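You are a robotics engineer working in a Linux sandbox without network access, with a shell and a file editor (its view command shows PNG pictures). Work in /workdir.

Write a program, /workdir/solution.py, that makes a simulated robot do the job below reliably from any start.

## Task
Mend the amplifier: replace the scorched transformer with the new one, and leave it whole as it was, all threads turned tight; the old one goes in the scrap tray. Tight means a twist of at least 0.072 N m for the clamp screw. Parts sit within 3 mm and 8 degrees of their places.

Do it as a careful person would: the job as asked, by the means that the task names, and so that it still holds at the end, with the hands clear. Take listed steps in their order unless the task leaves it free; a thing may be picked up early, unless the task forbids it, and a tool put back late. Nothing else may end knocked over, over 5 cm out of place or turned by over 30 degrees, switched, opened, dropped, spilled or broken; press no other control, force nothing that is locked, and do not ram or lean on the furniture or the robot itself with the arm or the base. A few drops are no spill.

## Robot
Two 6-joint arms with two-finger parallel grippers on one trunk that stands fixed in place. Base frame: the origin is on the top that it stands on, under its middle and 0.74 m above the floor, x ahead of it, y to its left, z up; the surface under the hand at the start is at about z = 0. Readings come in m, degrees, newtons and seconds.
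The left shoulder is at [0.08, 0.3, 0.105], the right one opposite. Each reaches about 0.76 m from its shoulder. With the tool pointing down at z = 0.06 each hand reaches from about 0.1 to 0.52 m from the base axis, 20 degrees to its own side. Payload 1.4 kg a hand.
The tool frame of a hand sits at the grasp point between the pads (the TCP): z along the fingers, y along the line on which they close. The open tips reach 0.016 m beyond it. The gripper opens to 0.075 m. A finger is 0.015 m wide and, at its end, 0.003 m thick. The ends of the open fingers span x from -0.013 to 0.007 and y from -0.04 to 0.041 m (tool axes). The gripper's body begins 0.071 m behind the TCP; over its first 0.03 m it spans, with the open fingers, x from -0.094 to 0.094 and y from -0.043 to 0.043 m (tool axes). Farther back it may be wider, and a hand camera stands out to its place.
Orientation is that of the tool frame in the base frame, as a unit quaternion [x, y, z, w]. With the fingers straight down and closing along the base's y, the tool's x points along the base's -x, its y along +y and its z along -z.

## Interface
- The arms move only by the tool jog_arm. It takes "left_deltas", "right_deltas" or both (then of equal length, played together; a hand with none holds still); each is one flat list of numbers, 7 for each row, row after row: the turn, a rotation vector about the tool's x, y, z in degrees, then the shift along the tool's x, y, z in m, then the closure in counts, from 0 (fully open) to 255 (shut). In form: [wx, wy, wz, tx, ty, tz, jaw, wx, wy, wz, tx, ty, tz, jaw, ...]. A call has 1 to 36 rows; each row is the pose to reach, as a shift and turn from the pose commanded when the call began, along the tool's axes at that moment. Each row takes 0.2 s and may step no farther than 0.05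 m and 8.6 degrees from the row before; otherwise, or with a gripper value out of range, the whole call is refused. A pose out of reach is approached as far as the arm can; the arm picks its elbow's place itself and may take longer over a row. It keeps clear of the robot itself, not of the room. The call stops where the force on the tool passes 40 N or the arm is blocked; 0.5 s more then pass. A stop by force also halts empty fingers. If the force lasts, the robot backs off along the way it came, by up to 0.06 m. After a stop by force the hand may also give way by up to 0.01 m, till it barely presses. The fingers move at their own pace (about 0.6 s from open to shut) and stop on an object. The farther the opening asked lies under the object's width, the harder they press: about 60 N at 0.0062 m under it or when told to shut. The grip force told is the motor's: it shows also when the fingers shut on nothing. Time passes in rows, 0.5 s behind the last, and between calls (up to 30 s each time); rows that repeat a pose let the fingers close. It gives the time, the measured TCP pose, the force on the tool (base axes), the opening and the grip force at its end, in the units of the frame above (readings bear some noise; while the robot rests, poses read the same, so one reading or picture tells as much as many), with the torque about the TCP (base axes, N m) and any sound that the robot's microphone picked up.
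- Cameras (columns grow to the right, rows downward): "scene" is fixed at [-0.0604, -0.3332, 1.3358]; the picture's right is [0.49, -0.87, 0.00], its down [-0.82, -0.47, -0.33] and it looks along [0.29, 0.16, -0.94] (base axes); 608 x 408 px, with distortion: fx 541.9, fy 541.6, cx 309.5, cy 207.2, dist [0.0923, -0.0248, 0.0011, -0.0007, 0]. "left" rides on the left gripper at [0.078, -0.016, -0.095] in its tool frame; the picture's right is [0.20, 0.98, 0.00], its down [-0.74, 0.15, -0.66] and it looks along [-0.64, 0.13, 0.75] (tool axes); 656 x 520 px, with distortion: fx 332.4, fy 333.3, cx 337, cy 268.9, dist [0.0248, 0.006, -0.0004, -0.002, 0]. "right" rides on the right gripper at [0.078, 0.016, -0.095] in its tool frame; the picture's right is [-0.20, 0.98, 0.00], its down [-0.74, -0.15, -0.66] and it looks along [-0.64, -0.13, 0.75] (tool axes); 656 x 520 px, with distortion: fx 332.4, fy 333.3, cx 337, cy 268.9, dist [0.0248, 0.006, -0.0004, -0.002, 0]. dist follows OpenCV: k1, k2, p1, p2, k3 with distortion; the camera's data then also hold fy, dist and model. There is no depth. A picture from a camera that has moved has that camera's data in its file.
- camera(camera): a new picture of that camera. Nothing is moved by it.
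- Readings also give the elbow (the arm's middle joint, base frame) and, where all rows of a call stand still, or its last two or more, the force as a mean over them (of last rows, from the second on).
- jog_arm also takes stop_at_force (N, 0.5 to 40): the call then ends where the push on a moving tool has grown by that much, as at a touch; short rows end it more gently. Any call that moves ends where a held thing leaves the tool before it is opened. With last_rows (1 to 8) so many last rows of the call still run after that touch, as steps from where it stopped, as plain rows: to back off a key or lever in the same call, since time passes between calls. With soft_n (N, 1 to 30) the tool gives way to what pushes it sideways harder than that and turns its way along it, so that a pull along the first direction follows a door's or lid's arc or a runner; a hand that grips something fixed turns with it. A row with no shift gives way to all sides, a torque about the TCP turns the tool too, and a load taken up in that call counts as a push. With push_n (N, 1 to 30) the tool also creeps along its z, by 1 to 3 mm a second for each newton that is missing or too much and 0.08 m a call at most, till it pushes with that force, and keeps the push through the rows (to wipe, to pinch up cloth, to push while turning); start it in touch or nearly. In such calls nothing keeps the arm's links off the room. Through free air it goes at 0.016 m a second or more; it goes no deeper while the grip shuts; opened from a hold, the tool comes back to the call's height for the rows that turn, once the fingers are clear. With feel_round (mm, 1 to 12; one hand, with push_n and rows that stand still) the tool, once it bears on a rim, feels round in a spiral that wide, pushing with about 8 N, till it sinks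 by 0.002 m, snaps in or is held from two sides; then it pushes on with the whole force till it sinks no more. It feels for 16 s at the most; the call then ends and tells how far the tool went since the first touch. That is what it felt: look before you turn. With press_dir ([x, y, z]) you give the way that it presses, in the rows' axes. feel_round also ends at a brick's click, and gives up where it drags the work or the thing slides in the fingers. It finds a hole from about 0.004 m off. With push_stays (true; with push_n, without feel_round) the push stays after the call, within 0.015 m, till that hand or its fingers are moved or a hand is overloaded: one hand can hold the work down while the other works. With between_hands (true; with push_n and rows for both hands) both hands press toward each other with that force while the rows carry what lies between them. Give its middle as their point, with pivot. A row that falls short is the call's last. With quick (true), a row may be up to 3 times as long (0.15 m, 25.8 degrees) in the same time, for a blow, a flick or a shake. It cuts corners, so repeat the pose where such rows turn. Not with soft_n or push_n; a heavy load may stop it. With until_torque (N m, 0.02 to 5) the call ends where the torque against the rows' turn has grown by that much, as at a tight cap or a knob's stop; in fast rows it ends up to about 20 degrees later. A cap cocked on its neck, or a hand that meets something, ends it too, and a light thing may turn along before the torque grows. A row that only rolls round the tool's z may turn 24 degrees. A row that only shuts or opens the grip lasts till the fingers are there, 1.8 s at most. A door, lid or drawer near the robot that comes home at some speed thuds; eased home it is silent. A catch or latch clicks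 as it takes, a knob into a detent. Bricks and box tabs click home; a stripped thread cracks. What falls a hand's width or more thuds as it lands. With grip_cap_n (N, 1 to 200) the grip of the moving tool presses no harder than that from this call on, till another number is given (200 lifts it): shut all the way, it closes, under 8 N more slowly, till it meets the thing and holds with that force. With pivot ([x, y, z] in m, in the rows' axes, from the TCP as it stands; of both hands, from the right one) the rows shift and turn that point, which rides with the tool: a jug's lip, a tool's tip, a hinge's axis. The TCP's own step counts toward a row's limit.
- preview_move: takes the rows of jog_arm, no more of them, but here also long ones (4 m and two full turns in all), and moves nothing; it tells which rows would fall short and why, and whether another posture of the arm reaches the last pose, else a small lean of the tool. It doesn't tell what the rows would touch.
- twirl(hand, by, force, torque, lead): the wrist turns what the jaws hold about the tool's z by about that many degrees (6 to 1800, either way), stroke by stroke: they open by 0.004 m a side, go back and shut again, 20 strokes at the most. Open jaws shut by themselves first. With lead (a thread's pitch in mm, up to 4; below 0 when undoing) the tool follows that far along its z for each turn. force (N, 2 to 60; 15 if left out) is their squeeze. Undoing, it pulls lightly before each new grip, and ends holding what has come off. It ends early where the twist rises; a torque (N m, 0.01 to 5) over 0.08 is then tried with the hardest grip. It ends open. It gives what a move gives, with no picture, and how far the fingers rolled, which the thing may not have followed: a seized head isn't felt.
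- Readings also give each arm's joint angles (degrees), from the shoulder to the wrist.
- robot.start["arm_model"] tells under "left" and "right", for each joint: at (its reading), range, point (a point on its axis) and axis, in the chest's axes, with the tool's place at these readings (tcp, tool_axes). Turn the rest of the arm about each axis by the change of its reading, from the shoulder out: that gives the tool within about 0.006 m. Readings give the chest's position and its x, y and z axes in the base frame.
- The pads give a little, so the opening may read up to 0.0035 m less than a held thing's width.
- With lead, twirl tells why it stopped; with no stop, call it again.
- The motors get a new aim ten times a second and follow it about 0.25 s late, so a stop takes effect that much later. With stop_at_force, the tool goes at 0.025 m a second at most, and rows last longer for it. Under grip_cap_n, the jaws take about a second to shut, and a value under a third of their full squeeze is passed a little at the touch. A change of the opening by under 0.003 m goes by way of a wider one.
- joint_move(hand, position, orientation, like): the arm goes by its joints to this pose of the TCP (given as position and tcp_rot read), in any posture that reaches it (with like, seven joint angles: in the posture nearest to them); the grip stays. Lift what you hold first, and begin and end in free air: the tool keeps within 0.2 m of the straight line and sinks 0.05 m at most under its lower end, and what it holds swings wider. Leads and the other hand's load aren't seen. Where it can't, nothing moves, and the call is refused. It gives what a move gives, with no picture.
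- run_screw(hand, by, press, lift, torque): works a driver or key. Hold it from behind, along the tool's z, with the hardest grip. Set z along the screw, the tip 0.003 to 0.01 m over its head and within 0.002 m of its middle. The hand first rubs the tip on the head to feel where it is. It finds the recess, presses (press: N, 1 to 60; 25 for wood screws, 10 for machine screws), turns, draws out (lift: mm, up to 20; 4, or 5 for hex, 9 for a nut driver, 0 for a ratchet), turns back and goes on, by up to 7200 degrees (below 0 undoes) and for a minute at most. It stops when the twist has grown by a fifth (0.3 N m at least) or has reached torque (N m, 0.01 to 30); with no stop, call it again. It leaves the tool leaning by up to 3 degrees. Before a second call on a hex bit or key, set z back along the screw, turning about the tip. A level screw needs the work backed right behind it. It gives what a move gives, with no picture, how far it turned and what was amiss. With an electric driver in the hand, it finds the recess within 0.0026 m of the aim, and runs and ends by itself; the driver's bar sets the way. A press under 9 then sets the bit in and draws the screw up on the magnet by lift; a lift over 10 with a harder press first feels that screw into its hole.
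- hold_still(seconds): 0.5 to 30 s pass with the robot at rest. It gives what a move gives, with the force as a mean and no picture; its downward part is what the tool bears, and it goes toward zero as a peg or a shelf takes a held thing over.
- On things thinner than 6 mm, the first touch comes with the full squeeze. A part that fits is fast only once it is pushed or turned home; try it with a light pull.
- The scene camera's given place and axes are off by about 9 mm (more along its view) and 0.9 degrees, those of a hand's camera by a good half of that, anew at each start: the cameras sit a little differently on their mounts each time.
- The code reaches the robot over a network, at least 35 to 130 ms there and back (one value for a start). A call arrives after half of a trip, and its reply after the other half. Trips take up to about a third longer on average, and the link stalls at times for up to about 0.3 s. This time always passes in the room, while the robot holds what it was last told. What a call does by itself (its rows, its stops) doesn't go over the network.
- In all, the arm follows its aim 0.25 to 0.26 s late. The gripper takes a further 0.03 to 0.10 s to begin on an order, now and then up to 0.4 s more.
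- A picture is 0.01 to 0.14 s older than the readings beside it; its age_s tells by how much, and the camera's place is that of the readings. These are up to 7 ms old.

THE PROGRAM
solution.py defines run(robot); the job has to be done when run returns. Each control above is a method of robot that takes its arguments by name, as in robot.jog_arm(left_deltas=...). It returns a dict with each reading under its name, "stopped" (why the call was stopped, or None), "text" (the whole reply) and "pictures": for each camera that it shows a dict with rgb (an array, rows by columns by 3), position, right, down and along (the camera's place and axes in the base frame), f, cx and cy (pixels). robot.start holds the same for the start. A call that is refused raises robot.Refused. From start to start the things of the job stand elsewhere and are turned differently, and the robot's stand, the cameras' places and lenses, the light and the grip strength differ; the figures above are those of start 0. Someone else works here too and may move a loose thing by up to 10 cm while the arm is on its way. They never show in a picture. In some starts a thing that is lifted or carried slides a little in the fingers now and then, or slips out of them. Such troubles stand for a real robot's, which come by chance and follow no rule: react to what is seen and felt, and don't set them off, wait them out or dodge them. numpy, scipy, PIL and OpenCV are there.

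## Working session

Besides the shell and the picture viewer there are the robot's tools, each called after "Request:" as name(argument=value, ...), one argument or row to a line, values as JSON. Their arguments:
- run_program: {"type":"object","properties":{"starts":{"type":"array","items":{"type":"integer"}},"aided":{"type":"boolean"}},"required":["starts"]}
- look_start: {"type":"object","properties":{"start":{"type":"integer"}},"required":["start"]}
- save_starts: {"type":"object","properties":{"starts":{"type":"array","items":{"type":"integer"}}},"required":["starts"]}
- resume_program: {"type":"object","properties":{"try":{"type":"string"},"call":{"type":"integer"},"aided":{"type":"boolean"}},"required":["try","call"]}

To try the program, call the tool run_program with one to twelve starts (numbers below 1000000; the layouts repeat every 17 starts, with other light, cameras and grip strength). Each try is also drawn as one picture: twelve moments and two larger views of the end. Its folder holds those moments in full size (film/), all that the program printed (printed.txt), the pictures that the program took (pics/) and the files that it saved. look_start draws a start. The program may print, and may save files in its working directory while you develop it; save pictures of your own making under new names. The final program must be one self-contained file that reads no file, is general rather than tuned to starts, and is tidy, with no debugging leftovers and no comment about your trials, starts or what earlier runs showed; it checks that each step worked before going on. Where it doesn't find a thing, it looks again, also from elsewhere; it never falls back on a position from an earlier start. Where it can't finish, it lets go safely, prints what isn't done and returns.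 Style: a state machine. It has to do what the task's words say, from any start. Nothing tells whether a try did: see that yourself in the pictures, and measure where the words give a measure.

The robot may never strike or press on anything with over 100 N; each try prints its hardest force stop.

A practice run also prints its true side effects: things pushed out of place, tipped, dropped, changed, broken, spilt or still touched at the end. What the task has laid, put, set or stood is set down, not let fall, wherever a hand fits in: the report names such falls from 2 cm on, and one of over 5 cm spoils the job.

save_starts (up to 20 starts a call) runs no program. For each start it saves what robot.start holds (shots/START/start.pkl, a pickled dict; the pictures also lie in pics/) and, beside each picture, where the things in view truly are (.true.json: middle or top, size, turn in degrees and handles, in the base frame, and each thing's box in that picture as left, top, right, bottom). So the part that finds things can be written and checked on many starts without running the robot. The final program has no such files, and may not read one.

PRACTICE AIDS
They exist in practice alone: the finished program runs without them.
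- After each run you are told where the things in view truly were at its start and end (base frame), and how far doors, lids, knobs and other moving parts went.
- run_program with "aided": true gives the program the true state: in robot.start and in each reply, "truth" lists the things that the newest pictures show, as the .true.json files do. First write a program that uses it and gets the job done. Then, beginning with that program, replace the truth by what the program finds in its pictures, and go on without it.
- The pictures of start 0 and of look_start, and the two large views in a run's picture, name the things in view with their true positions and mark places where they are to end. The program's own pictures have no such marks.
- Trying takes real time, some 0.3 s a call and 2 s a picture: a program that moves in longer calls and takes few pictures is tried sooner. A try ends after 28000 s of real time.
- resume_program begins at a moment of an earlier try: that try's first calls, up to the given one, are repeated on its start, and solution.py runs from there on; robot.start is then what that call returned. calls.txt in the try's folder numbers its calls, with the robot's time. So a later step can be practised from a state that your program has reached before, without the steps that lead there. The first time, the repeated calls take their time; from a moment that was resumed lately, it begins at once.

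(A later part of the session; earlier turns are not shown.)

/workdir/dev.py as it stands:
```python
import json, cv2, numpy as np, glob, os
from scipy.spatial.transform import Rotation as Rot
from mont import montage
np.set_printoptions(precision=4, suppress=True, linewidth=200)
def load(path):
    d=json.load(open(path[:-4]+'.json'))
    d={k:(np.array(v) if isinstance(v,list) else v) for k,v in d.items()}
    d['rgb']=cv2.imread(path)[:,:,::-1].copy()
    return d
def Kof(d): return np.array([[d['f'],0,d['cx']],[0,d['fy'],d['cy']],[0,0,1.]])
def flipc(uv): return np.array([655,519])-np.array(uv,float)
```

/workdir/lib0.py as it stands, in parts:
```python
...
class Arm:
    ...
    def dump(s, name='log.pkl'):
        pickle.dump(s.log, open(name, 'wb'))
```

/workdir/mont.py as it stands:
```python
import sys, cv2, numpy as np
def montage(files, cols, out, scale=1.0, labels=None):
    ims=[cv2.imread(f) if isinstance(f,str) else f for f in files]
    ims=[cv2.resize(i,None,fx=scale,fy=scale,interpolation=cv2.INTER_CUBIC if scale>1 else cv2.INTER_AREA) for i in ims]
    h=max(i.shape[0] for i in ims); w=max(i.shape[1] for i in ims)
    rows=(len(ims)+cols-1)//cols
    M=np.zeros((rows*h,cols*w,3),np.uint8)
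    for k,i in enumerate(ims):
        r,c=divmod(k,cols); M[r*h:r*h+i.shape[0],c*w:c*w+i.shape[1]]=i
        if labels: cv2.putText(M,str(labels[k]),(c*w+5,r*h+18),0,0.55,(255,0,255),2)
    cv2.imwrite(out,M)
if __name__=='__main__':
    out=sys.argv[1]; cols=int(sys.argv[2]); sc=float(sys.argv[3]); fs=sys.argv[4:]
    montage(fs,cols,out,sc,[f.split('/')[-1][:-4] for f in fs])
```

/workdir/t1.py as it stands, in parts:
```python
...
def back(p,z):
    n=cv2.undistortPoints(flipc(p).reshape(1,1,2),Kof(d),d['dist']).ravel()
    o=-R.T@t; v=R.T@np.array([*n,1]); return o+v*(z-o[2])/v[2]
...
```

View /workdir/view/a.png

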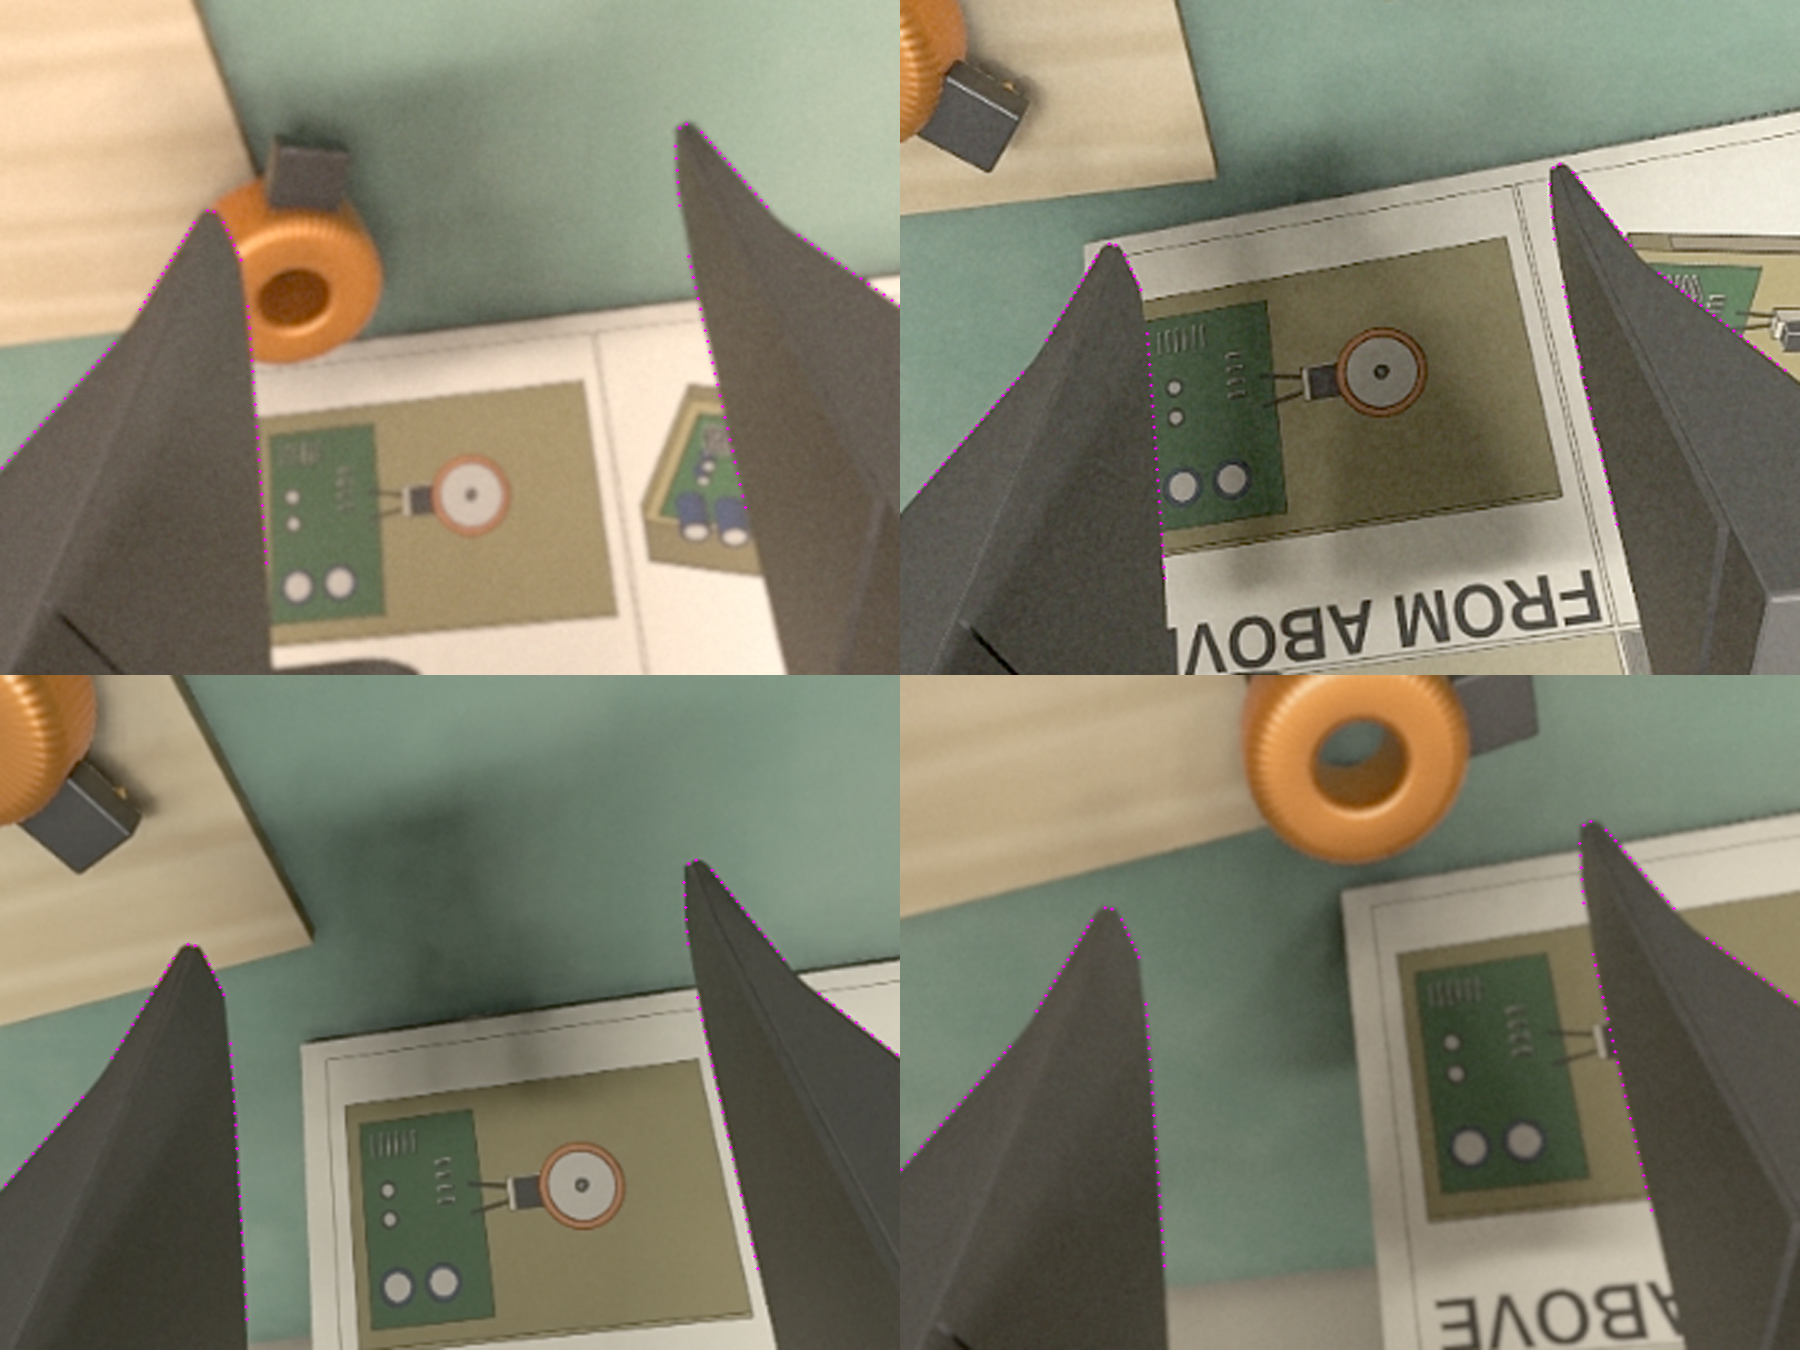

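```bash
cd /workdir; cat > core.py <<'E'
import cv2
import numpy as np
from scipy.optimize import least_squares
from scipy.spatial.transform import Rotation

MM = 1e-3
DEG = np.pi / 180
UP = np.array([0.0, 0.0, 1.0])


# --------------------------------------------------------------------------- geometry

def rot(vector):
    return cv2.Rodrigues(np.asarray(vector, float))[0]


def rotvec(matrix):
    return Rotation.from_matrix(matrix).as_rotvec()


def unit(vector):
    return vector / (np.linalg.norm(vector, axis=-1, keepdims=True) + 1e-12)


def wrap(angle):
    return (angle + np.pi) % (2 * np.pi) - np.pi


class Pose:
    """A rigid placement: position p and rotation matrix R."""

    def __init__(self, p=(0, 0, 0), R=np.eye(3)):
        self.p, self.R = np.array(p, float), np.array(R, float)

    def __matmul__(self, other):
        return Pose(self.p + self.R @ other.p, self.R @ other.R)

    def __call__(self, points):
        return np.asarray(points, float) @ self.R.T + self.p

    @property
    def inv(self):
        return Pose(-self.R.T @ self.p, self.R.T)

    @property
    def yaw(self):
        return np.arctan2(self.R[1, 0] - self.R[0, 1], self.R[0, 0] + self.R[1, 1])

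    @property
    def tilt(self):
        return np.arccos(np.clip(self.R[2, 2], -1, 1))

    def nudged(self, step):
        """Shifted by step[:3] and turned about its own origin by step[3:], in the outer axes."""
        return Pose(self.p + step[:3], rot(step[3:]) @ self.R)

    def raised(self, height):
        return Pose(self.p + height * UP, self.R)

    def minus(self, other):
        """The step that nudges `other` onto this pose."""
        return np.r_[self.p - other.p, rotvec(self.R @ other.R.T)]


def level(position, yaw=0.0):
    return Pose(position, rot(yaw * UP))


def hand_down(position, heading, lean=0.0):
    """Fingers down and the camera looking toward `heading`; `lean` swings the fingers that way."""
    return Pose(position, rot(heading * UP) @ rot([0, -lean, 0]) @ np.diag([-1.0, 1.0, -1.0]))


class Kinematics:
    """The six turning joints of an arm, from the robot's own description of them."""

    def __init__(self, start, hand):
        model = start["arm_model"][hand]
        chest = Pose(start["chest position"], np.array(start["chest axes"]).T)
        self.joints = [i for i, (low, high) in enumerate(model["range"]) if high > low]
        self.zero = np.radians(model["at"])[self.joints]
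        self.limits = np.radians(model["range"])[self.joints]
        self.points = chest(model["point"])[self.joints]
        self.axes = unit(np.array(model["axis"])[self.joints] @ chest.R.T)
        self.tool = chest @ Pose(model["tcp"], Rotation.from_matrix(np.array(model["tool_axes"]).T).as_matrix())

    def forward(self, q, jacobian=False):
        link, axes, points = Pose(), [], []
        for axis, point, angle in zip(self.axes, self.points, q - self.zero):
            axes.append(link.R @ axis)
            points.append(link(point))
            turn = rot(axis * angle)
            link = link @ Pose(point - turn @ point, turn)
        tool = link @ self.tool
        if jacobian:
            return tool, np.hstack([np.cross(axes, tool.p - np.array(points)), axes]).T
        return tool

    def bearing(self, point):
        return np.arctan2(*(np.asarray(point)[:2] - self.points[0, :2])[::-1])

    def inverse(self, goal):
        """Joint angles for a pose, in the elbow-up posture; None if there are none."""
        q, bearing = self.zero.copy(), self.bearing(goal.p)
        heading = np.arctan2(-goal.R[0, 1], goal.R[1, 1])
        q[0] += bearing * self.axes[0, 2]
        q[5] += wrap(heading - bearing) * self.axes[5, 2]
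        for _ in range(30):
            tool, J = self.forward(q, True)
            error = goal.minus(tool)
            if np.abs(error).max() < 1e-5:
                return q
            step = np.linalg.solve(J.T @ J + 1e-5 * np.eye(6), J.T @ error)
            q += step * min(1, 0.5 / np.abs(step).max())
        return None

    def room(self, q):
        """How far the nearest joint is from its stop; below zero where the pose is out of reach."""
        return -np.pi if q is None else min((q - self.limits[:, 0]).min(), (self.limits[:, 1] - q).min())


# --------------------------------------------------------------------------- edge fitting

class Picture:
    """A camera picture with its lens."""

    def __init__(self, data):
        self.rgb = np.asarray(data["rgb"])
        self.smooth = cv2.GaussianBlur(self.rgb.astype(np.float32), (0, 0), 0.8)
        self.size = np.array(self.rgb.shape[1::-1])
        self.focus = np.array([data["f"], data.get("fy", data["f"])], float)
        self.centre = np.array([data["cx"], data["cy"]], float)
        self.dist = np.array(data.get("dist", np.zeros(5)), float)
        axes = np.array([data["right"], data["down"], data["along"]]).T
        self.camera = Pose(data["position"], Rotation.from_matrix(axes).as_matrix())
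        self.hidden = np.zeros(self.rgb.shape[:2], np.uint8)

    def project(self, points):
        """Pixels of points given in the camera's frame."""
        depth = np.maximum(points[..., 2], 0.005)
        x, y = np.clip(points[..., 0] / depth, -2, 2), np.clip(points[..., 1] / depth, -2, 2)
        k1, k2, p1, p2, k3 = self.dist
        r2 = np.minimum(x * x + y * y, 2)
        gain = 1 + r2 * (k1 + r2 * (k2 + r2 * k3))
        bent = [x * gain + 2 * p1 * x * y + p2 * (r2 + 2 * x * x), y * gain + p1 * (r2 + 2 * y * y) + 2 * p2 * x * y]
        return np.stack(bent, -1) * self.focus + self.centre

    def rays(self, pixels):
        """Directions, in the camera's frame, in which these pixels look."""
        K = np.array([[self.focus[0], 0, self.centre[0]], [0, self.focus[1], self.centre[1]], [0, 0, 1]])
        flat = cv2.undistortPoints(np.array(pixels, float).reshape(-1, 1, 2), K, self.dist).reshape(-1, 2)
        return unit(np.c_[flat, np.ones(len(flat))])

    def sample(self, pixels, image=None):
        image, pixels = self.smooth if image is None else image, pixels.astype(np.float32)
        return cv2.remap(image, pixels[..., 0], pixels[..., 1], cv2.INTER_LINEAR, borderMode=cv2.BORDER_REPLICATE)

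    def shows(self, pixels):
        """Which pixels lie inside the picture and are not hidden."""
        column, row = np.moveaxis(np.clip(np.rint(pixels), 0, self.size - 1).astype(int), -1, 0)
        return ((pixels > 3) & (pixels < self.size - 4)).all(-1) & (self.hidden[row, column] == 0)

    def hide(self, points, margin=7):
        """Leave out of all fits what the convex hull of these points (camera's frame) covers."""
        hull = cv2.convexHull(np.rint(self.project(points)).astype(np.int32))
        cv2.fillConvexPoly(self.hidden, hull, 1)
        cv2.polylines(self.hidden, [hull], True, 1, margin)


class Outline:
    """Points along the edges that a thing shows to an eye, in the thing's own frame.

    Each carries a cue: the change of log colour, from inside to outside, that marks its edge.
    """

    def __init__(self, eye):
        self.eye = eye
        self.rows = np.zeros((0, 12))

    def add(self, points, tangents, outward, cue, rounding=0.0):
        points, tangents, outward, cue = np.broadcast_arrays(points, tangents, outward, cue)
        across = unit(np.cross(tangents, points - self.eye))
        across *= np.sign((across * outward).sum(1))[:, None]
        self.rows = np.vstack([self.rows, np.hstack([points + rounding * across, tangents, across, cue])])

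    def line(self, a, b, outward, cue, count, rounding=0.0):
        a, b = np.array(a, float), np.array(b, float)
        share = (np.arange(count)[:, None] + 0.5) / count
        self.add(a + share * (b - a), unit(b - a), outward, cue, rounding)

    def circle(self, centre, radius, cue, count, rounding=0.0, keep=None):
        angle = np.arange(count) * 2 * np.pi / count
        spokes = np.c_[np.cos(angle), np.sin(angle), np.zeros(count)]
        if keep is not None:
            spokes = spokes[keep(spokes)]
        self.add(centre + radius * spokes, np.cross(UP, spokes), spokes, cue, rounding)


def find_edges(picture, rows, pose, reach):
    """Search across each outline point for its edge. Gives pixels, normals and which were found."""
    points = pose(rows[:, :3])
    pixels = picture.project(points)
    along = unit(picture.project(points + 1e-4 * rows[:, 3:6] @ pose.R.T) - pixels)
    normals = along[:, ::-1] * [-1, 1]
    normals *= np.sign(((picture.project(points + 1e-4 * rows[:, 6:9] @ pose.R.T) - pixels) * normals).sum(1))[:, None]
    steps = np.arange(-reach - 3, reach + 4.0)
    path = pixels[:, None] + steps[:, None] * normals[:, None]
    profile = sum(picture.sample(path + k * along[:, None]) for k in (-1.5, 0, 1.5)) / 3
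    slope = np.linalg.norm(profile[:, 2:] - profile[:, :-2], axis=2)
    before, here, after = slope[:, 1:-3], slope[:, 2:-2], slope[:, 3:-1]
    logs = np.log(profile + 10)
    match = ((logs[:, 6:] - logs[:, :-6]) * rows[:, None, 9:]).sum(2)
    usable = (here >= before) & (here >= after) & (here > 6) & (match > 0.5) & picture.shows(path[:, 3:-3])
    score = usable * np.sqrt(here) * np.minimum(match, 2) * np.exp(-0.5 * (steps[3:-3] / reach) ** 2)
    best = np.arange(len(rows)), score.argmax(1)
    bend = np.minimum(before[best] - 2 * here[best] + after[best], -1e-6)
    offset = steps[3:-3][best[1]] + np.clip(0.5 * (before[best] - after[best]) / bend, -1, 1)
    seen = (points[:, 2] > 0.02) & picture.shows(pixels)
    return pixels + offset[:, None] * normals, normals, seen & (score[best] > 0), seen


class Fit:
    """The pose of a thing that best lays its outline on the edges in one or more pictures.

    `views` pairs each picture with its camera's pose in the frame that the thing's pose is wanted in.
    `spread` holds how far (three shifts, three turns) the guess may be off.
    """

    def __init__(self, views, shape, guess, spread, reaches=(12, 8, 5, 3, 3), start=None):
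        pose, prior = start or guess, np.diag(1 / np.square(spread))
        for reach in reaches:
            matches, self.shown = [], 0
            for picture, camera in views:
                rows = shape(pose.inv(camera.p)).rows
                hits, normals, found, seen = find_edges(picture, rows, camera.inv @ pose, reach)
                matches.append((picture, camera.inv, rows[found, :3], hits[found], normals[found]))
                self.shown += seen.sum()
            for sweep in range(5):
                misses, J = self._misses(matches, pose)
                weights = 1 / (1 + (misses / max(0.6, 0.4 * reach * 0.7 ** sweep)) ** 2) ** 2
                self.information = J.T @ (J * weights[:, None])
                pull = J.T @ (weights * misses) + prior @ pose.minus(guess)
                pose = pose.nudged(-np.linalg.solve(self.information + prior, pull))
        self.pose = pose
        self.hits = int((np.abs(misses) < 1.2).sum())
        self.share = self.hits / max(self.shown, 1)

    @staticmethod
    def _misses(matches, pose):
        misses, J = [], []
        for picture, to_camera, points, hits, normals in matches:
            arms = points @ pose.R.T
            shifted = to_camera(arms + pose.p + 1e-6 * np.vstack([np.zeros(3), np.eye(3)])[:, None])
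            miss = ((picture.project(shifted) - hits) * normals).sum(2)
            gradient = (miss[1:] - miss[0]).T * 1e6
            misses.append(miss[0])
            J.append(np.hstack([gradient, np.cross(arms, gradient)]))
        return np.concatenate(misses), np.vstack(J)


def spread(shift, turn):
    return np.r_[np.full(3, shift), np.full(3, turn)]


# --------------------------------------------------------------------------- shapes

TO_BRIGHTER = np.array([2.2, 2.2, 2.2])
BRASS_TO_MAT = np.array([-10.0, 10.0, 0.0])
BOARD_TO_BRASS = np.array([5.0, -5.0, 0.0])
TO_BLUE = np.array([-3.3, 0.0, 3.3])
STEEL_TO_DARKER = np.array([0.0, 0.0, -3.3])

# A finger's silhouette in the hand camera: from the far edge round the tip to the back.
# Tool axes, with y counted outward from the gripping face.
FINGER_CORNERS = MM * np.array([
    [[-43.68, 2.08, -27.22], [-5.83, -0.26, 14.29], [5.5, 0.17, 15.56],
     [6.6, 2.67, 15.64], [6.37, 7.63, -11.23], [6.43, 18.51, -37.44]],
    [[-44.06, 1.39, -26.9], [-9.03, -0.7, 11.86], [4.72, -0.34, 16.66],
     [6.15, 2.22, 16.18], [6.27, 7.12, -11.57], [6.15, 18.12, -37.65]]])
FINGER_ROOT = MM * np.array([[-72, 0, -52], [-72, 32, -52], [8, 26, -52], [8, 0, -52]])
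PALM = MM * np.array([[x, y, z] for x in (-90, 8) for y in (-70, 70) for z in (-62, -100)])
TIP = 16 * MM


def finger_corners(opening, corners=FINGER_CORNERS):
    return [finger * [1, side, 1] + [0, side * opening / 2, 0] for finger, side in zip(corners, (-1, 1))]


def finger_outline(eye, opening):
    outline = Outline(eye)
    for corners in finger_corners(opening):
        for a, b, count in zip(corners, corners[1:], (24, 6, 2, 14, 20)):
            across = np.cross(b - a, a - eye)
            outward = across * np.sign(across @ (a - corners.mean(0)))
            outline.line(a + 0.1 * (b - a), b - 0.1 * (b - a), outward, TO_BRIGHTER, count)
    return outline
E
cat > t9.py <<'E'
from core import *
from dev import *
import pickle, sys
from lib0 import Kin
G=dict(dx0=-92.5,dx1=162.5,dy0=-74.5,dz=19.5,dr=2.5,wy=91.5,wz=60.5,wr=1.5,wx0=-93.5,wx1=163.5,px0=70,px1=155,py0=-62,py1=78,pz=25.8,pb=23,
 c1x=103,c1y=53,c2x=135,c2y=53,cz=58.8,cr=9.4,s1x=137,s1y=8,s2x=137,s2y=-12,sz=40.7,sr=4.6,oz=60,orr=23.6,ob=0.0)
def shape(G,disc=True):
    g={k:v*MM for k,v in G.items()}
    def f(eye):
        o=Outline(eye); x,y=eye[:2]
        if x>-.09: o.line([g['dx0'],-.072,g['dz']],[g['dx0'],.086,g['dz']],[-1,0,1],BRASS_TO_MAT,40,g['dr'])
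        if x<.16: o.line([g['dx1'],-.072,g['dz']],[g['dx1'],.086,g['dz']],[1,0,1],BRASS_TO_MAT,40,g['dr'])
        if y>-.072: o.line([-.09,g['dy0'],g['dz']],[.16,g['dy0'],g['dz']],[0,-1,1],BRASS_TO_MAT,60,g['dr'])
        if y<.08:
            o.line([-.09,g['wy'],g['wz']],[.16,g['wy'],g['wz']],[0,1,1],BRASS_TO_MAT,60,g['wr'])
            o.line([g['wx0'],g['wy'],.028],[g['wx0'],g['wy'],.058],[-1,0,0],BRASS_TO_MAT,8,g['wr'])
            o.line([g['wx1'],g['wy'],.028],[g['wx1'],g['wy'],.058],[1,0,0],BRASS_TO_MAT,8,g['wr'])
        z=lambda h: g['pz'] if h else g['pb']
        o.line([g['px0'],-.06,z(x>.07)],[g['px0'],.076,z(x>.07)],[-1,0,0],BOARD_TO_BRASS,40)
        o.line([g['px1'],-.06,z(x<.155)],[g['px1'],.076,z(x<.155)],[1,0,0],BOARD_TO_BRASS,40)
        o.line([.072,g['py0'],z(y>-.062)],[.153,g['py0'],z(y>-.062)],[0,-1,0],BOARD_TO_BRASS,26)
        o.line([.072,g['py1'],z(y<.078)],[.153,g['py1'],z(y<.078)],[0,1,0],BOARD_TO_BRASS,26)
        for k,z,r,n in [('c1','cz','cr',20),('c2','cz','cr',20),('s1','sz','sr',12),('s2','sz','sr',12)]:
            o.circle([g[k+'x'],g[k+'y'],g[z]],g[r],TO_BLUE,n)
        if disc: o.circle([0,0,g['oz']],g['orr'],STEEL_TO_DARKER,40,g['ob'])
        return o
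    return f
NOM=Pose([.0783,.016,-.095],Rot.from_matrix(np.array([[-0.2021,0.9794,-0.0012],[-0.739,-0.1533,-0.6561],[-0.6427,-0.1317,0.7547]]).T).as_matrix())
def hide_fingers(pic,mount,w):
    for c,r in zip(finger_corners(w),finger_corners(w,[FINGER_ROOT]*2)):
        pic.hide(mount.inv(c[[0,1,2,3,4]])); pic.hide(mount.inv(np.vstack([c[[0,4,5]],r])))
    pic.hide(mount.inv(PALM))
def draw(pic,shp,pose,s=1.5):
    rows=shp(pose.inv.p).rows; hit,n,ok,seen=find_edges(pic,rows,pose,3)
    im=(255*(pic.rgb[:,:,::-1]/255.)**.75).astype(np.uint8); 
    im=cv2.resize(im,None,fx=s,fy=s,interpolation=cv2.INTER_CUBIC)
    cs,_=cv2.findContours(pic.hidden,cv2.RETR_LIST,1); cv2.drawContours(im,[(c*s).astype(int) for c in cs],-1,(0,255,255),1)
    uv=pic.project(pose(rows[:,:3])); ok&=np.linalg.norm(hit-uv,axis=1)<1.2
    for p,o,z in zip(uv,ok,seen):
        if z: cv2.circle(im,tuple(int(round(v*16)) for v in (p+.5)*s-.5),18,(255,0,255) if o else (255,255,0),-1,cv2.LINE_AA,4)
    return im[::-1,::-1].copy()
if __name__=='__main__':
    out=pickle.load(open('fits2.pkl','rb')); ALL=[]; MOUNT={}
    for run,L in out.items():
        m0={'003_start0':[-1.37,-.94,-3],'003_start11':[6,1.9,-6.8]}[run]
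        f=Fit([(Picture(d),NOM) for d in L[::3]],lambda e:finger_outline(e,.0749),Pose(),spread(.02,.2*DEG),start=Pose(-np.array(m0)*MM))
        mount=f.pose.inv@NOM; MOUNT[run]=mount; print(mount.minus(NOM)*[1e3,1e3,1e3,57.3,57.3,57.3],f.share)
        for d in L:
            pic=Picture(d); hide_fingers(pic,mount,d['width']); R,t=d['fit']
            pic.pose=Pose(t,R)@Pose([-.03475,-.008,0]); pic.run=run; pic.d=d; ALL.append(pic)
    free=[k for k in G if k not in ('px0','px1','oz','py0','ob')]+['px0','py0']; free.remove('py1'); free=[k for k in G if k not in ('oz','ob','c1x','c1y','py0','py1')]+['c1x']
    for it in range(7):
        H=np.zeros((len(free),)*2); b=np.zeros(len(free)); tot=[]
        for pic in ALL:
            f=Fit([(pic,Pose())],shape(G),pic.pose,spread(.05,10*DEG),(8,5,3) if it==0 else (3,)); pic.pose=P=f.pose; pic.f=f
            rows=shape(G)(P.inv.p).rows; hit,n,ok,_=find_edges(pic,rows,P,3)
            r,J=Fit._misses([(pic,Pose(),rows[ok,:3],hit[ok],n[ok])],P)
            Jm=np.stack([((pic.project(P(shape({**G,k:G[k]+1e-3})(P.inv.p).rows[ok,:3]))-hit[ok])*n[ok]).sum(1)-r for k in free],1)*1e3
            w=1/(1+(r/.8)**2)**2; A=J.T@(J*w[:,None]); B=J.T@(Jm*w[:,None]); Ai=np.linalg.inv(A)
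            H+=Jm.T@(Jm*w[:,None])-B.T@Ai@B; b+=Jm.T@(w*r)-B.T@Ai@(J.T@(w*r)); tot.append(r)
        for k,v in zip(free,-np.linalg.solve(H+np.eye(len(free)),b)): G[k]+=v
        print(np.median(np.abs(np.concatenate(tot))))
    print({k:round(float(v),2) for k,v in G.items()}); print([round(float(p.f.share),2) for p in ALL])
    pickle.dump((G,MOUNT,[(p.run,p.d['tag'],p.d['q'],p.d['p'],p.d['R'],p.pose,p.f.information) for p in ALL]),open('G.pkl','wb'))
    montage([draw(p,shape(G),p.pose,1.4) for p in (ALL[1],ALL[6],ALL[44],ALL[57])],2,'view/a.png')
E
python3 t9.py
```

```text
[-1.4417 -0.7668 -2.9991 -0.0466 -0.2908  0.2907] 0.9450757575757576
[ 6.11    2.0036 -6.7996 -0.4193  0.1883  0.1345] 0.9343434343434344
0.1765677481856201
0.15372611582069906
0.1500488072620469
0.14906816184085478
0.1483518779258446
0.14680486172224347
0.14649468660199133
{'dx0': -87.12, 'dx1': 157.46, 'dy0': -69.43, 'dz': 17.33, 'dr': 7.82, 'wy': 91.0, 'wz': 61.65, 'wr': 1.39, 'wx0': -93.4, 'wx1': 163.58, 'px0': 70.07, 'px1': 155.24, 'py0': -62.0, 'py1': 78.0, 'pz': 26.0, 'pb': 22.68, 'c1x': 102.98, 'c1y': 53.0, 'c2x': 134.98, 'c2y': 53.04, 'cz': 58.9, 'cr': 9.4, 's1x': 137.08, 's1y': 8.04, 's2x': 137.08, 's2y': -11.96, 'sz': 40.72, 'sr': 4.6, 'oz': 60.0, 'orr': 23.65, 'ob': 0.0}
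[0.83, 0.81, 0.85, 0.94, 0.93, 0.96, 0.9, 0.86, 0.85, 0.79, 0.72, 0.8, 0.85, 0.83, 0.8, 0.74, 0.84, 0.99, 0.8, 0.78, 1.0, 0.9, 0.91, 0.99, 0.8, 1.0, 0.87, 0.84, 0.99, 0.9, 0.91, 0.82, 0.88, 0.97, 0.97, 0.75, 0.9, 0.89, 0.86, 0.88, 0.88, 0.91, 0.87, 0.88, 0.84, 0.84, 0.75, 0.82, 0.85, 0.88, 0.88, 0.82, 0.95, 0.89, 0.85, 0.82, 0.83, 0.98, 0.89, 0.9, 0.98, 0.92, 0.9, 0.82, 0.87, 0.99, 0.8, 0.97, 0.92, 0.86, 0.83, 0.83]
```

View /workdir/view/a.png

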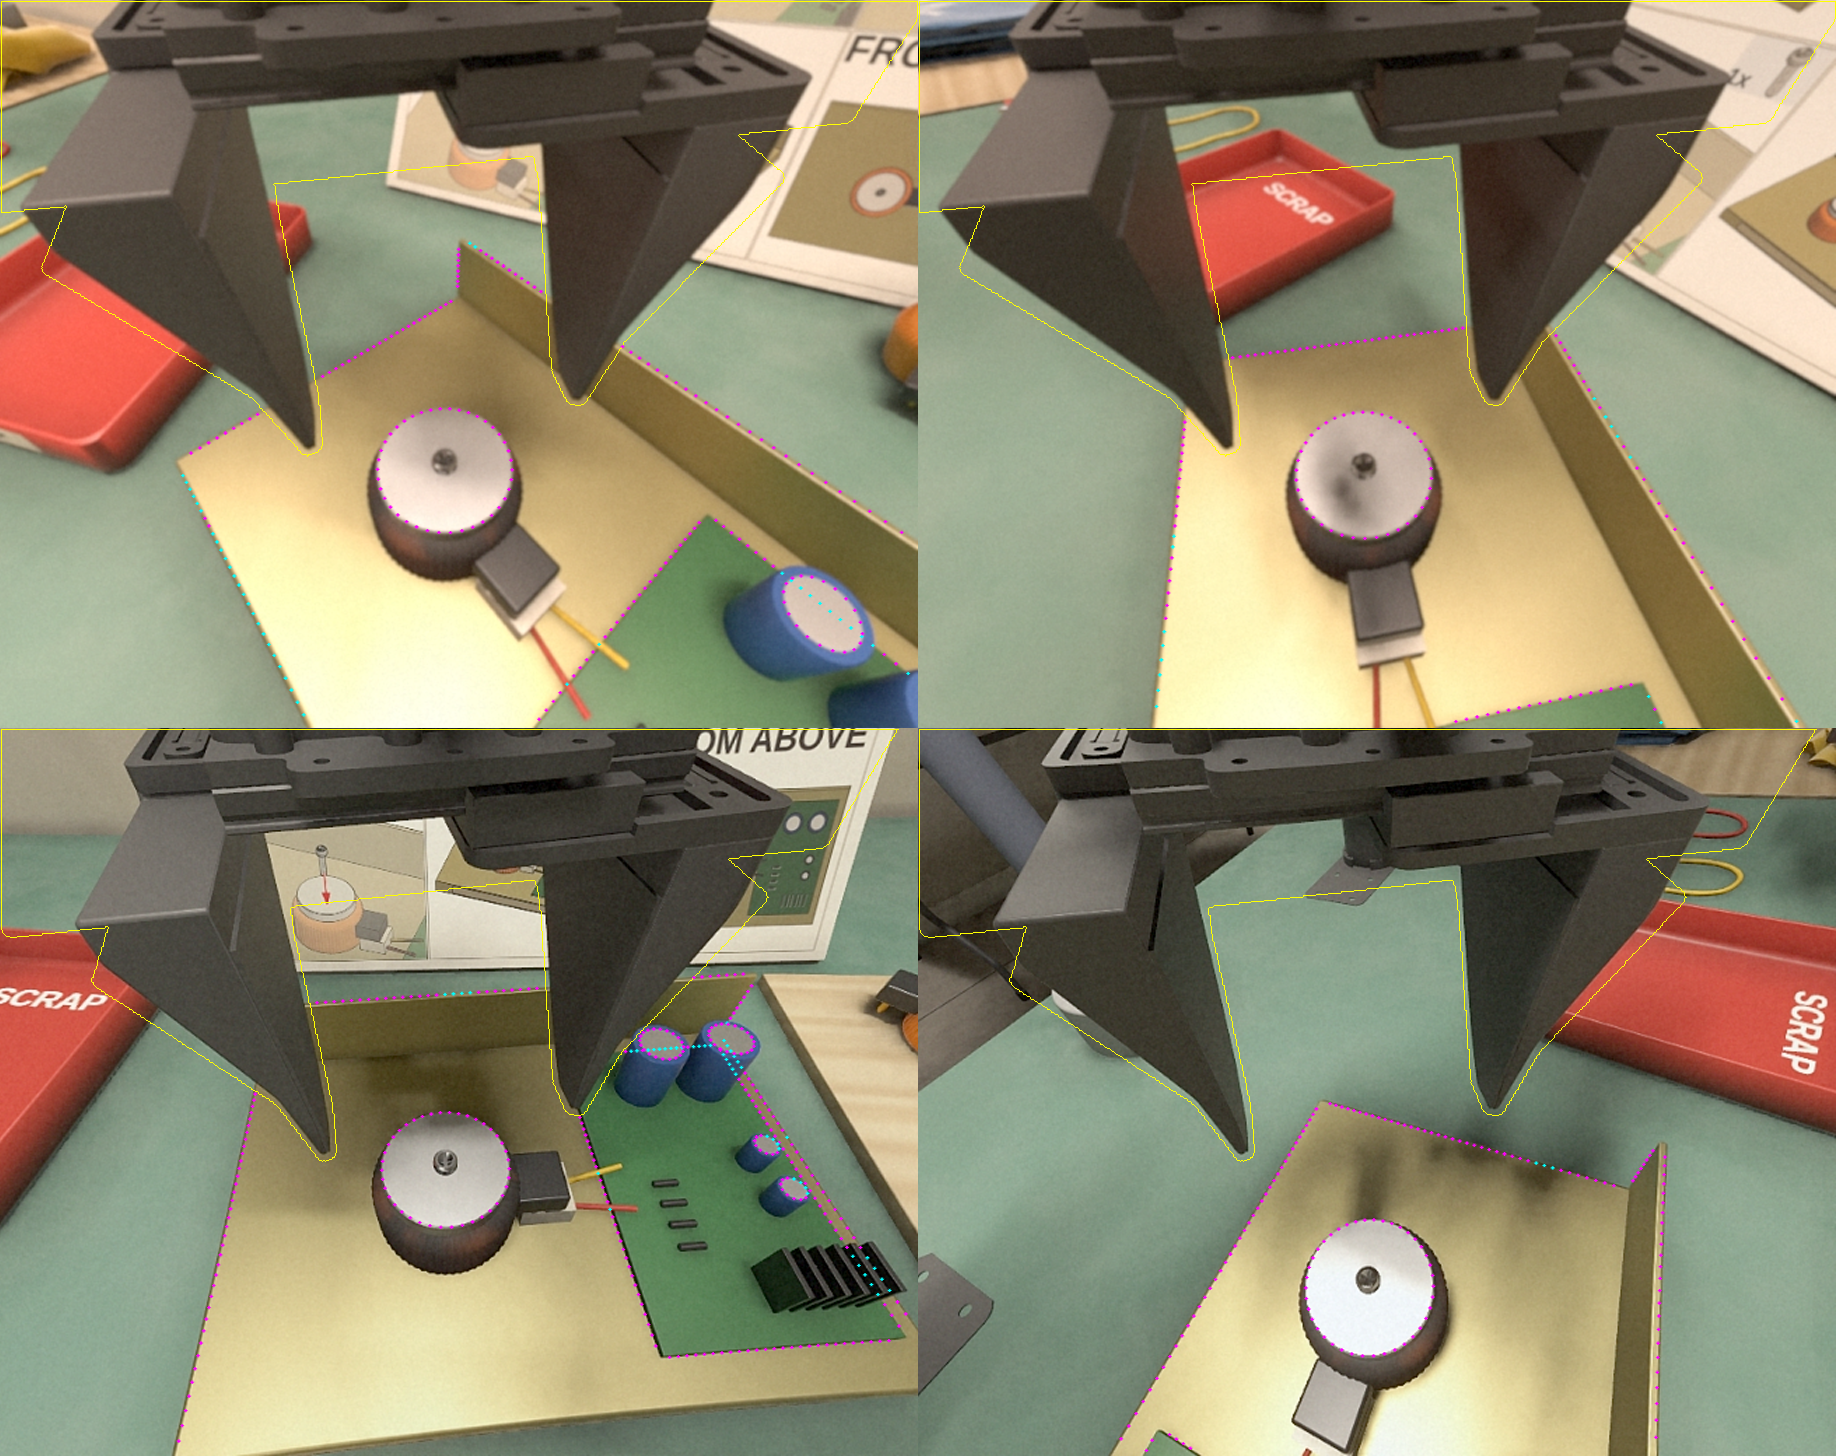

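```bash
cd /workdir; python3 - <<'E'
s=open('core.py').read()
s=s.replace("""    Each carries a cue: the change of log colour, from inside to outside, that marks its edge.
""","""    Each carries a cue: the change of log colour, from inside to outside, that marks its edge,
    and a fourth number, 1 where the edge is to be located by that colour change alone.
""").replace("np.zeros((0, 12))","np.zeros((0, 13))")
s=s.replace("""        points, tangents, outward, cue = np.broadcast_arrays(points, tangents, outward, cue)
""","""        points, tangents, outward = np.broadcast_arrays(points, tangents, outward)
        cue = np.tile(cue, (len(points), 1))
""")
s=s.replace("""    slope = np.linalg.norm(profile[:, 2:] - profile[:, :-2], axis=2)
""","""    change, cue = profile[:, 2:] - profile[:, :-2], rows[:, None, 9:12]
    slope = np.where(rows[:, 12:] > 0, 2 * (change * unit(cue)).sum(2), np.linalg.norm(change, axis=2))
""").replace("* rows[:, None, 9:]).sum(2)","* cue).sum(2)").replace("np.sqrt(here)","np.sqrt(np.abs(here))")
s=s.replace("2.2, 2.2, 2.2]","2.2, 2.2, 2.2, 0]").replace("-10.0, 10.0, 0.0]","-10.0, 10.0, 0.0, 1]").replace("5.0, -5.0, 0.0]","5.0, -5.0, 0.0, 0]").replace("-3.3, 0.0, 3.3]","-3.3, 0.0, 3.3, 0]").replace("0.0, 0.0, -3.3]","0.0, 0.0, -3.3, 0]")
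open('core.py','w').write(s)
E
cp G.pkl G_a.pkl; python3 t9.py | cut -c1-700
cat > t10.py <<'E'
from core import *
import pickle,sys
np.set_printoptions(precision=2,suppress=True,linewidth=200)
for fn in ('G_a.pkl','G.pkl'):
  G,MOUNT,rec=pickle.load(open(fn,'rb'))
  for run,c,yaw,st in [('003_start0',[.289,-.151,0],-115,0),('003_start11',[.276,-.122,0],-86,11)]:
    kin=Kinematics(pickle.load(open(f'shots/{st}/start.pkl','rb')),'right'); L=[r for r in rec if r[0]==run]
    Q=np.array([r[2] for r in L]); S=np.sign(np.diff(np.vstack([Q[:1],Q]),axis=0))
    def res(x,use):
        out=[]
        for (_,tag,q,p,R,P,I),s in zip(L,S):
            T0,J=kin.forward(q,True); T=kin.forward(q+x[:6]+use[0]*x[18:24]*s+use[1]*x[24:30]*J[2]*10); T.p+=p-T0.p
            cam=(T@Pose(x[6:9]*use[2],rot(x[9:12]*use[2])))@MOUNT[run]
            obj=level(c,yaw*DEG).nudged(x[12:18])
            a=(cam@P@Pose([0,0,.06])).minus(obj@Pose([0,0,.06])); out.append(a*[1e3,1e3,1e3,57.3,57.3,57.3])
        return np.array(out)
    for use in [(0,0,0),(1,0,0),(1,1,0),(1,1,1)]:
        pri=np.r_[[1/.05]*6,[1/.002]*3,[1/.005]*3,1/.005,1/.005,1/.0002,1/.0005,1/.0005,1/.01,[1/.01]*12]*.3
        x=least_squares(lambda x:np.r_[(res(x,use)*[1,1,1,2,2,2]).ravel(),x*pri],np.zeros(30),loss='soft_l1',f_scale=.5,x_scale=.01).x; r=res(x,use)
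        print(use,'rms',r.std(0),'dq',np.degrees(x[:6]),'mount',(x[6:9]*1000),np.degrees(x[9:12]),'backl',np.degrees(x[18:24]),'grav',np.degrees(x[24:]))
E
python3 t10.py
```

```text
[-1.4417 -0.7668 -2.9991 -0.0466 -0.2908  0.2907] 0.9450757575757576
[ 6.11    2.0036 -6.7996 -0.4193  0.1883  0.1345] 0.9343434343434344
0.17879306477654977
0.10242911067608715
0.09888418329726995
0.09870649653752914
0.09864707360032424
0.09874479491630586
0.09853471099079583
{'dx0': -93.13, 'dx1': 163.06, 'dy0': -75.2, 'dz': 20.7, 'dr': 1.76, 'wy': 91.39, 'wz': 61.59, 'wr': 1.54, 'wx0': -93.53, 'wx1': 163.55, 'px0': 69.95, 'px1': 154.97, 'py0': -62.0, 'py1': 78.0, 'pz': 26.08, 'pb': 22.77, 'c1x': 102.97, 'c1y': 53.0, 'c2x': 134.95, 'c2y': 52.97, 'cz': 58.78, 'cr': 9.4, 's1x': 136.95, 's1y': 8.01, 's2x': 136.95, 's2y': -11.99, 'sz': 40.62, 'sr': 4.59, 'oz': 60.0, 'orr': 23.67, 'ob': 0.0}
[0.93, 0.94, 0.99, 0.96, 0.94, 0.97, 1.0, 0.94, 0.86, 0.8, 0.85, 0.81, 0.85, 0.94, 0.93, 0.82, 0.85, 0.99, 0.86, 0.87, 1.0, 0.9, 1.0, 0.98, 0.86, 0.99, 0.86, 0.86, 0.98, 0.91, 0.99, 0.82, 0.87, 0.98, 0.96, 0.88, 0.93, 0.92, 0.94, 0.9, 0.88, 0.91, 0.94, 0.93, 0.87, 0.89, 0.84, 0.89, 0.87, 0.92, 0.96, 0.91, 0.95, 0.93, 0.89, 0.88, 0.86, 1.0, 0.94, 0.97, 1.0, 0.92, 0.97, 0.92, 0.89, 1.0, 0.82, 1.0, 0.94, 0.95, 0.92, 0.91]
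(0, 0, 0) rms [0.97 0.84 0.32 0.18 0.2  0.17] dq [ 0.42  0.44 -0.93  0.66 -0.3  -3.23] mount [ 0. -0.  0.] [0. 0. 0.] backl [0. 0. 0. 0. 0. 0.] grav [0. 0. 0. 0. 0. 0.]
(1, 0, 0) rms [0.76 0.5  0.32 0.17 0.18 0.13] dq [ 0.44  0.73 -1.25  0.85 -0.3  -3.17] mount [-0. -0. -0.] [-0.  0. -0.] backl [-0.1   0.01  0.04 -0.08 -0.1  -0.01] grav [0. 0. 0. 0. 0. 0.]
(1, 1, 0) rms [0.56 0.39 0.28 0.18 0.17 0.12] dq [ 0.38  0.42 -1.37  0.77 -0.36 -3.2 ] mount [0. 0. 0.] [ 0. -0.  0.] backl [-0.12  0.01  0.01 -0.04 -0.09  0.  ] grav [ 0.   -0.06 -0.14 -0.25 -0.15  0.18]
(1, 1, 1) rms [0.34 0.35 0.28 0.17 0.17 0.12] dq [ 0.26  0.35 -0.72  0.25 -0.35 -3.34] mount [ 0.24  0.56 -2.26] [ 0.04  0.12 -0.04] backl [-0.12  0.    0.01 -0.03 -0.04 -0.01] grav [-0.   -0.07 -0.08 -0.23 -0.32  0.46]
(0, 0, 0) rms [0.88 0.81 0.59 0.25 0.35 0.2 ] dq [-0.4   1.03 -0.78  2.09 -1.73 -1.35] mount [ 0.  0. -0.] [-0.  0. -0.] backl [0. 0. 0. 0. 0. 0.] grav [0. 0. 0. 0. 0. 0.]
(1, 0, 0) rms [0.72 0.56 0.58 0.24 0.34 0.11] dq [-0.4   1.24 -1.02  2.16 -1.74 -1.31] mount [-0. -0. -0.] [ 0. -0. -0.] backl [-0.12 -0.02 -0.01 -0.11 -0.05 -0.05] grav [0. 0. 0. 0. 0. 0.]
(1, 1, 0) rms [0.65 0.46 0.58 0.23 0.35 0.12] dq [-0.55  1.2  -1.22  1.75 -1.73 -1.36] mount [ 0.  0. -0.] [-0. -0. -0.] backl [-0.13 -0.01 -0.03 -0.07 -0.08 -0.05] grav [ 0.    0.06 -0.17 -0.21  0.21 -0.06]
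(1, 1, 1) rms [0.35 0.37 0.59 0.19 0.34 0.11] dq [-0.6   0.27  0.33  0.99 -1.7  -1.44] mount [ 0.25  0.5  -2.6 ] [-0.09  0.32 -0.02] backl [-0.13 -0.02 -0.01 -0.04 -0.02 -0.06] grav [ 0.   -0.11  0.04 -0.36 -0.17  0.37]
(0, 0, 0) rms [1.02 0.84 0.27 0.17 0.14 0.16] dq [ 0.47  0.17 -0.64  0.38 -0.27 -3.16] mount [ 0. -0.  0.] [-0. -0. -0.] backl [0. 0. 0. 0. 0. 0.] grav [0. 0. 0. 0. 0. 0.]
(1, 0, 0) rms [0.8  0.5  0.25 0.15 0.13 0.12] dq [ 0.47  0.46 -0.98  0.59 -0.27 -3.09] mount [ 0. -0. -0.] [ 0. -0.  0.] backl [-0.1   0.01  0.03 -0.07 -0.11 -0.02] grav [0. 0. 0. 0. 0. 0.]
(1, 1, 0) rms [0.55 0.38 0.23 0.13 0.1  0.11] dq [ 0.39 -0.08 -0.47  0.63 -0.34 -3.15] mount [ 0. -0. -0.] [-0.  0. -0.] backl [-0.11 -0.   -0.   -0.04 -0.09 -0.01] grav [ 0.   -0.1   0.06 -0.49 -0.26  0.17]
(1, 1, 1) rms [0.36 0.32 0.22 0.11 0.1  0.11] dq [ 0.31  0.23 -0.11  0.25 -0.34 -3.27] mount [ 0.31  0.49 -2.46] [ 0.04 -0.01 -0.03] backl [-0.11 -0.    0.   -0.03 -0.05 -0.02] grav [-0.   -0.06  0.09 -0.41 -0.33  0.36]
(0, 0, 0) rms [0.91 0.81 0.29 0.14 0.15 0.19] dq [-0.27  0.52 -0.27  1.66 -1.63 -1.28] mount [-0.  0.  0.] [-0.  0. -0.] backl [0. 0. 0. 0. 0. 0.] grav [0. 0. 0. 0. 0. 0.]
(1, 0, 0) rms [0.75 0.58 0.24 0.12 0.12 0.1 ] dq [-0.22  0.72 -0.5   1.72 -1.65 -1.23] mount [-0. -0.  0.] [-0. -0. -0.] backl [-0.13 -0.03 -0.01 -0.1  -0.07 -0.05] grav [0. 0. 0. 0. 0. 0.]
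(1, 1, 0) rms [0.68 0.48 0.26 0.11 0.12 0.1 ] dq [-0.32  0.52 -0.41  1.52 -1.67 -1.29] mount [ 0. -0. -0.] [-0. -0. -0.] backl [-0.13 -0.03 -0.03 -0.06 -0.08 -0.04] grav [-0.   -0.   -0.05 -0.3   0.04 -0.21]
(1, 1, 1) rms [0.36 0.32 0.26 0.11 0.09 0.09] dq [-0.48  0.12  0.57  0.95 -1.71 -1.42] mount [ 0.51  0.6  -2.51] [ 0.04  0.19 -0.02] backl [-0.13 -0.03 -0.02 -0.04 -0.03 -0.06] grav [-0.   -0.1   0.07 -0.37 -0.27  0.09]
```

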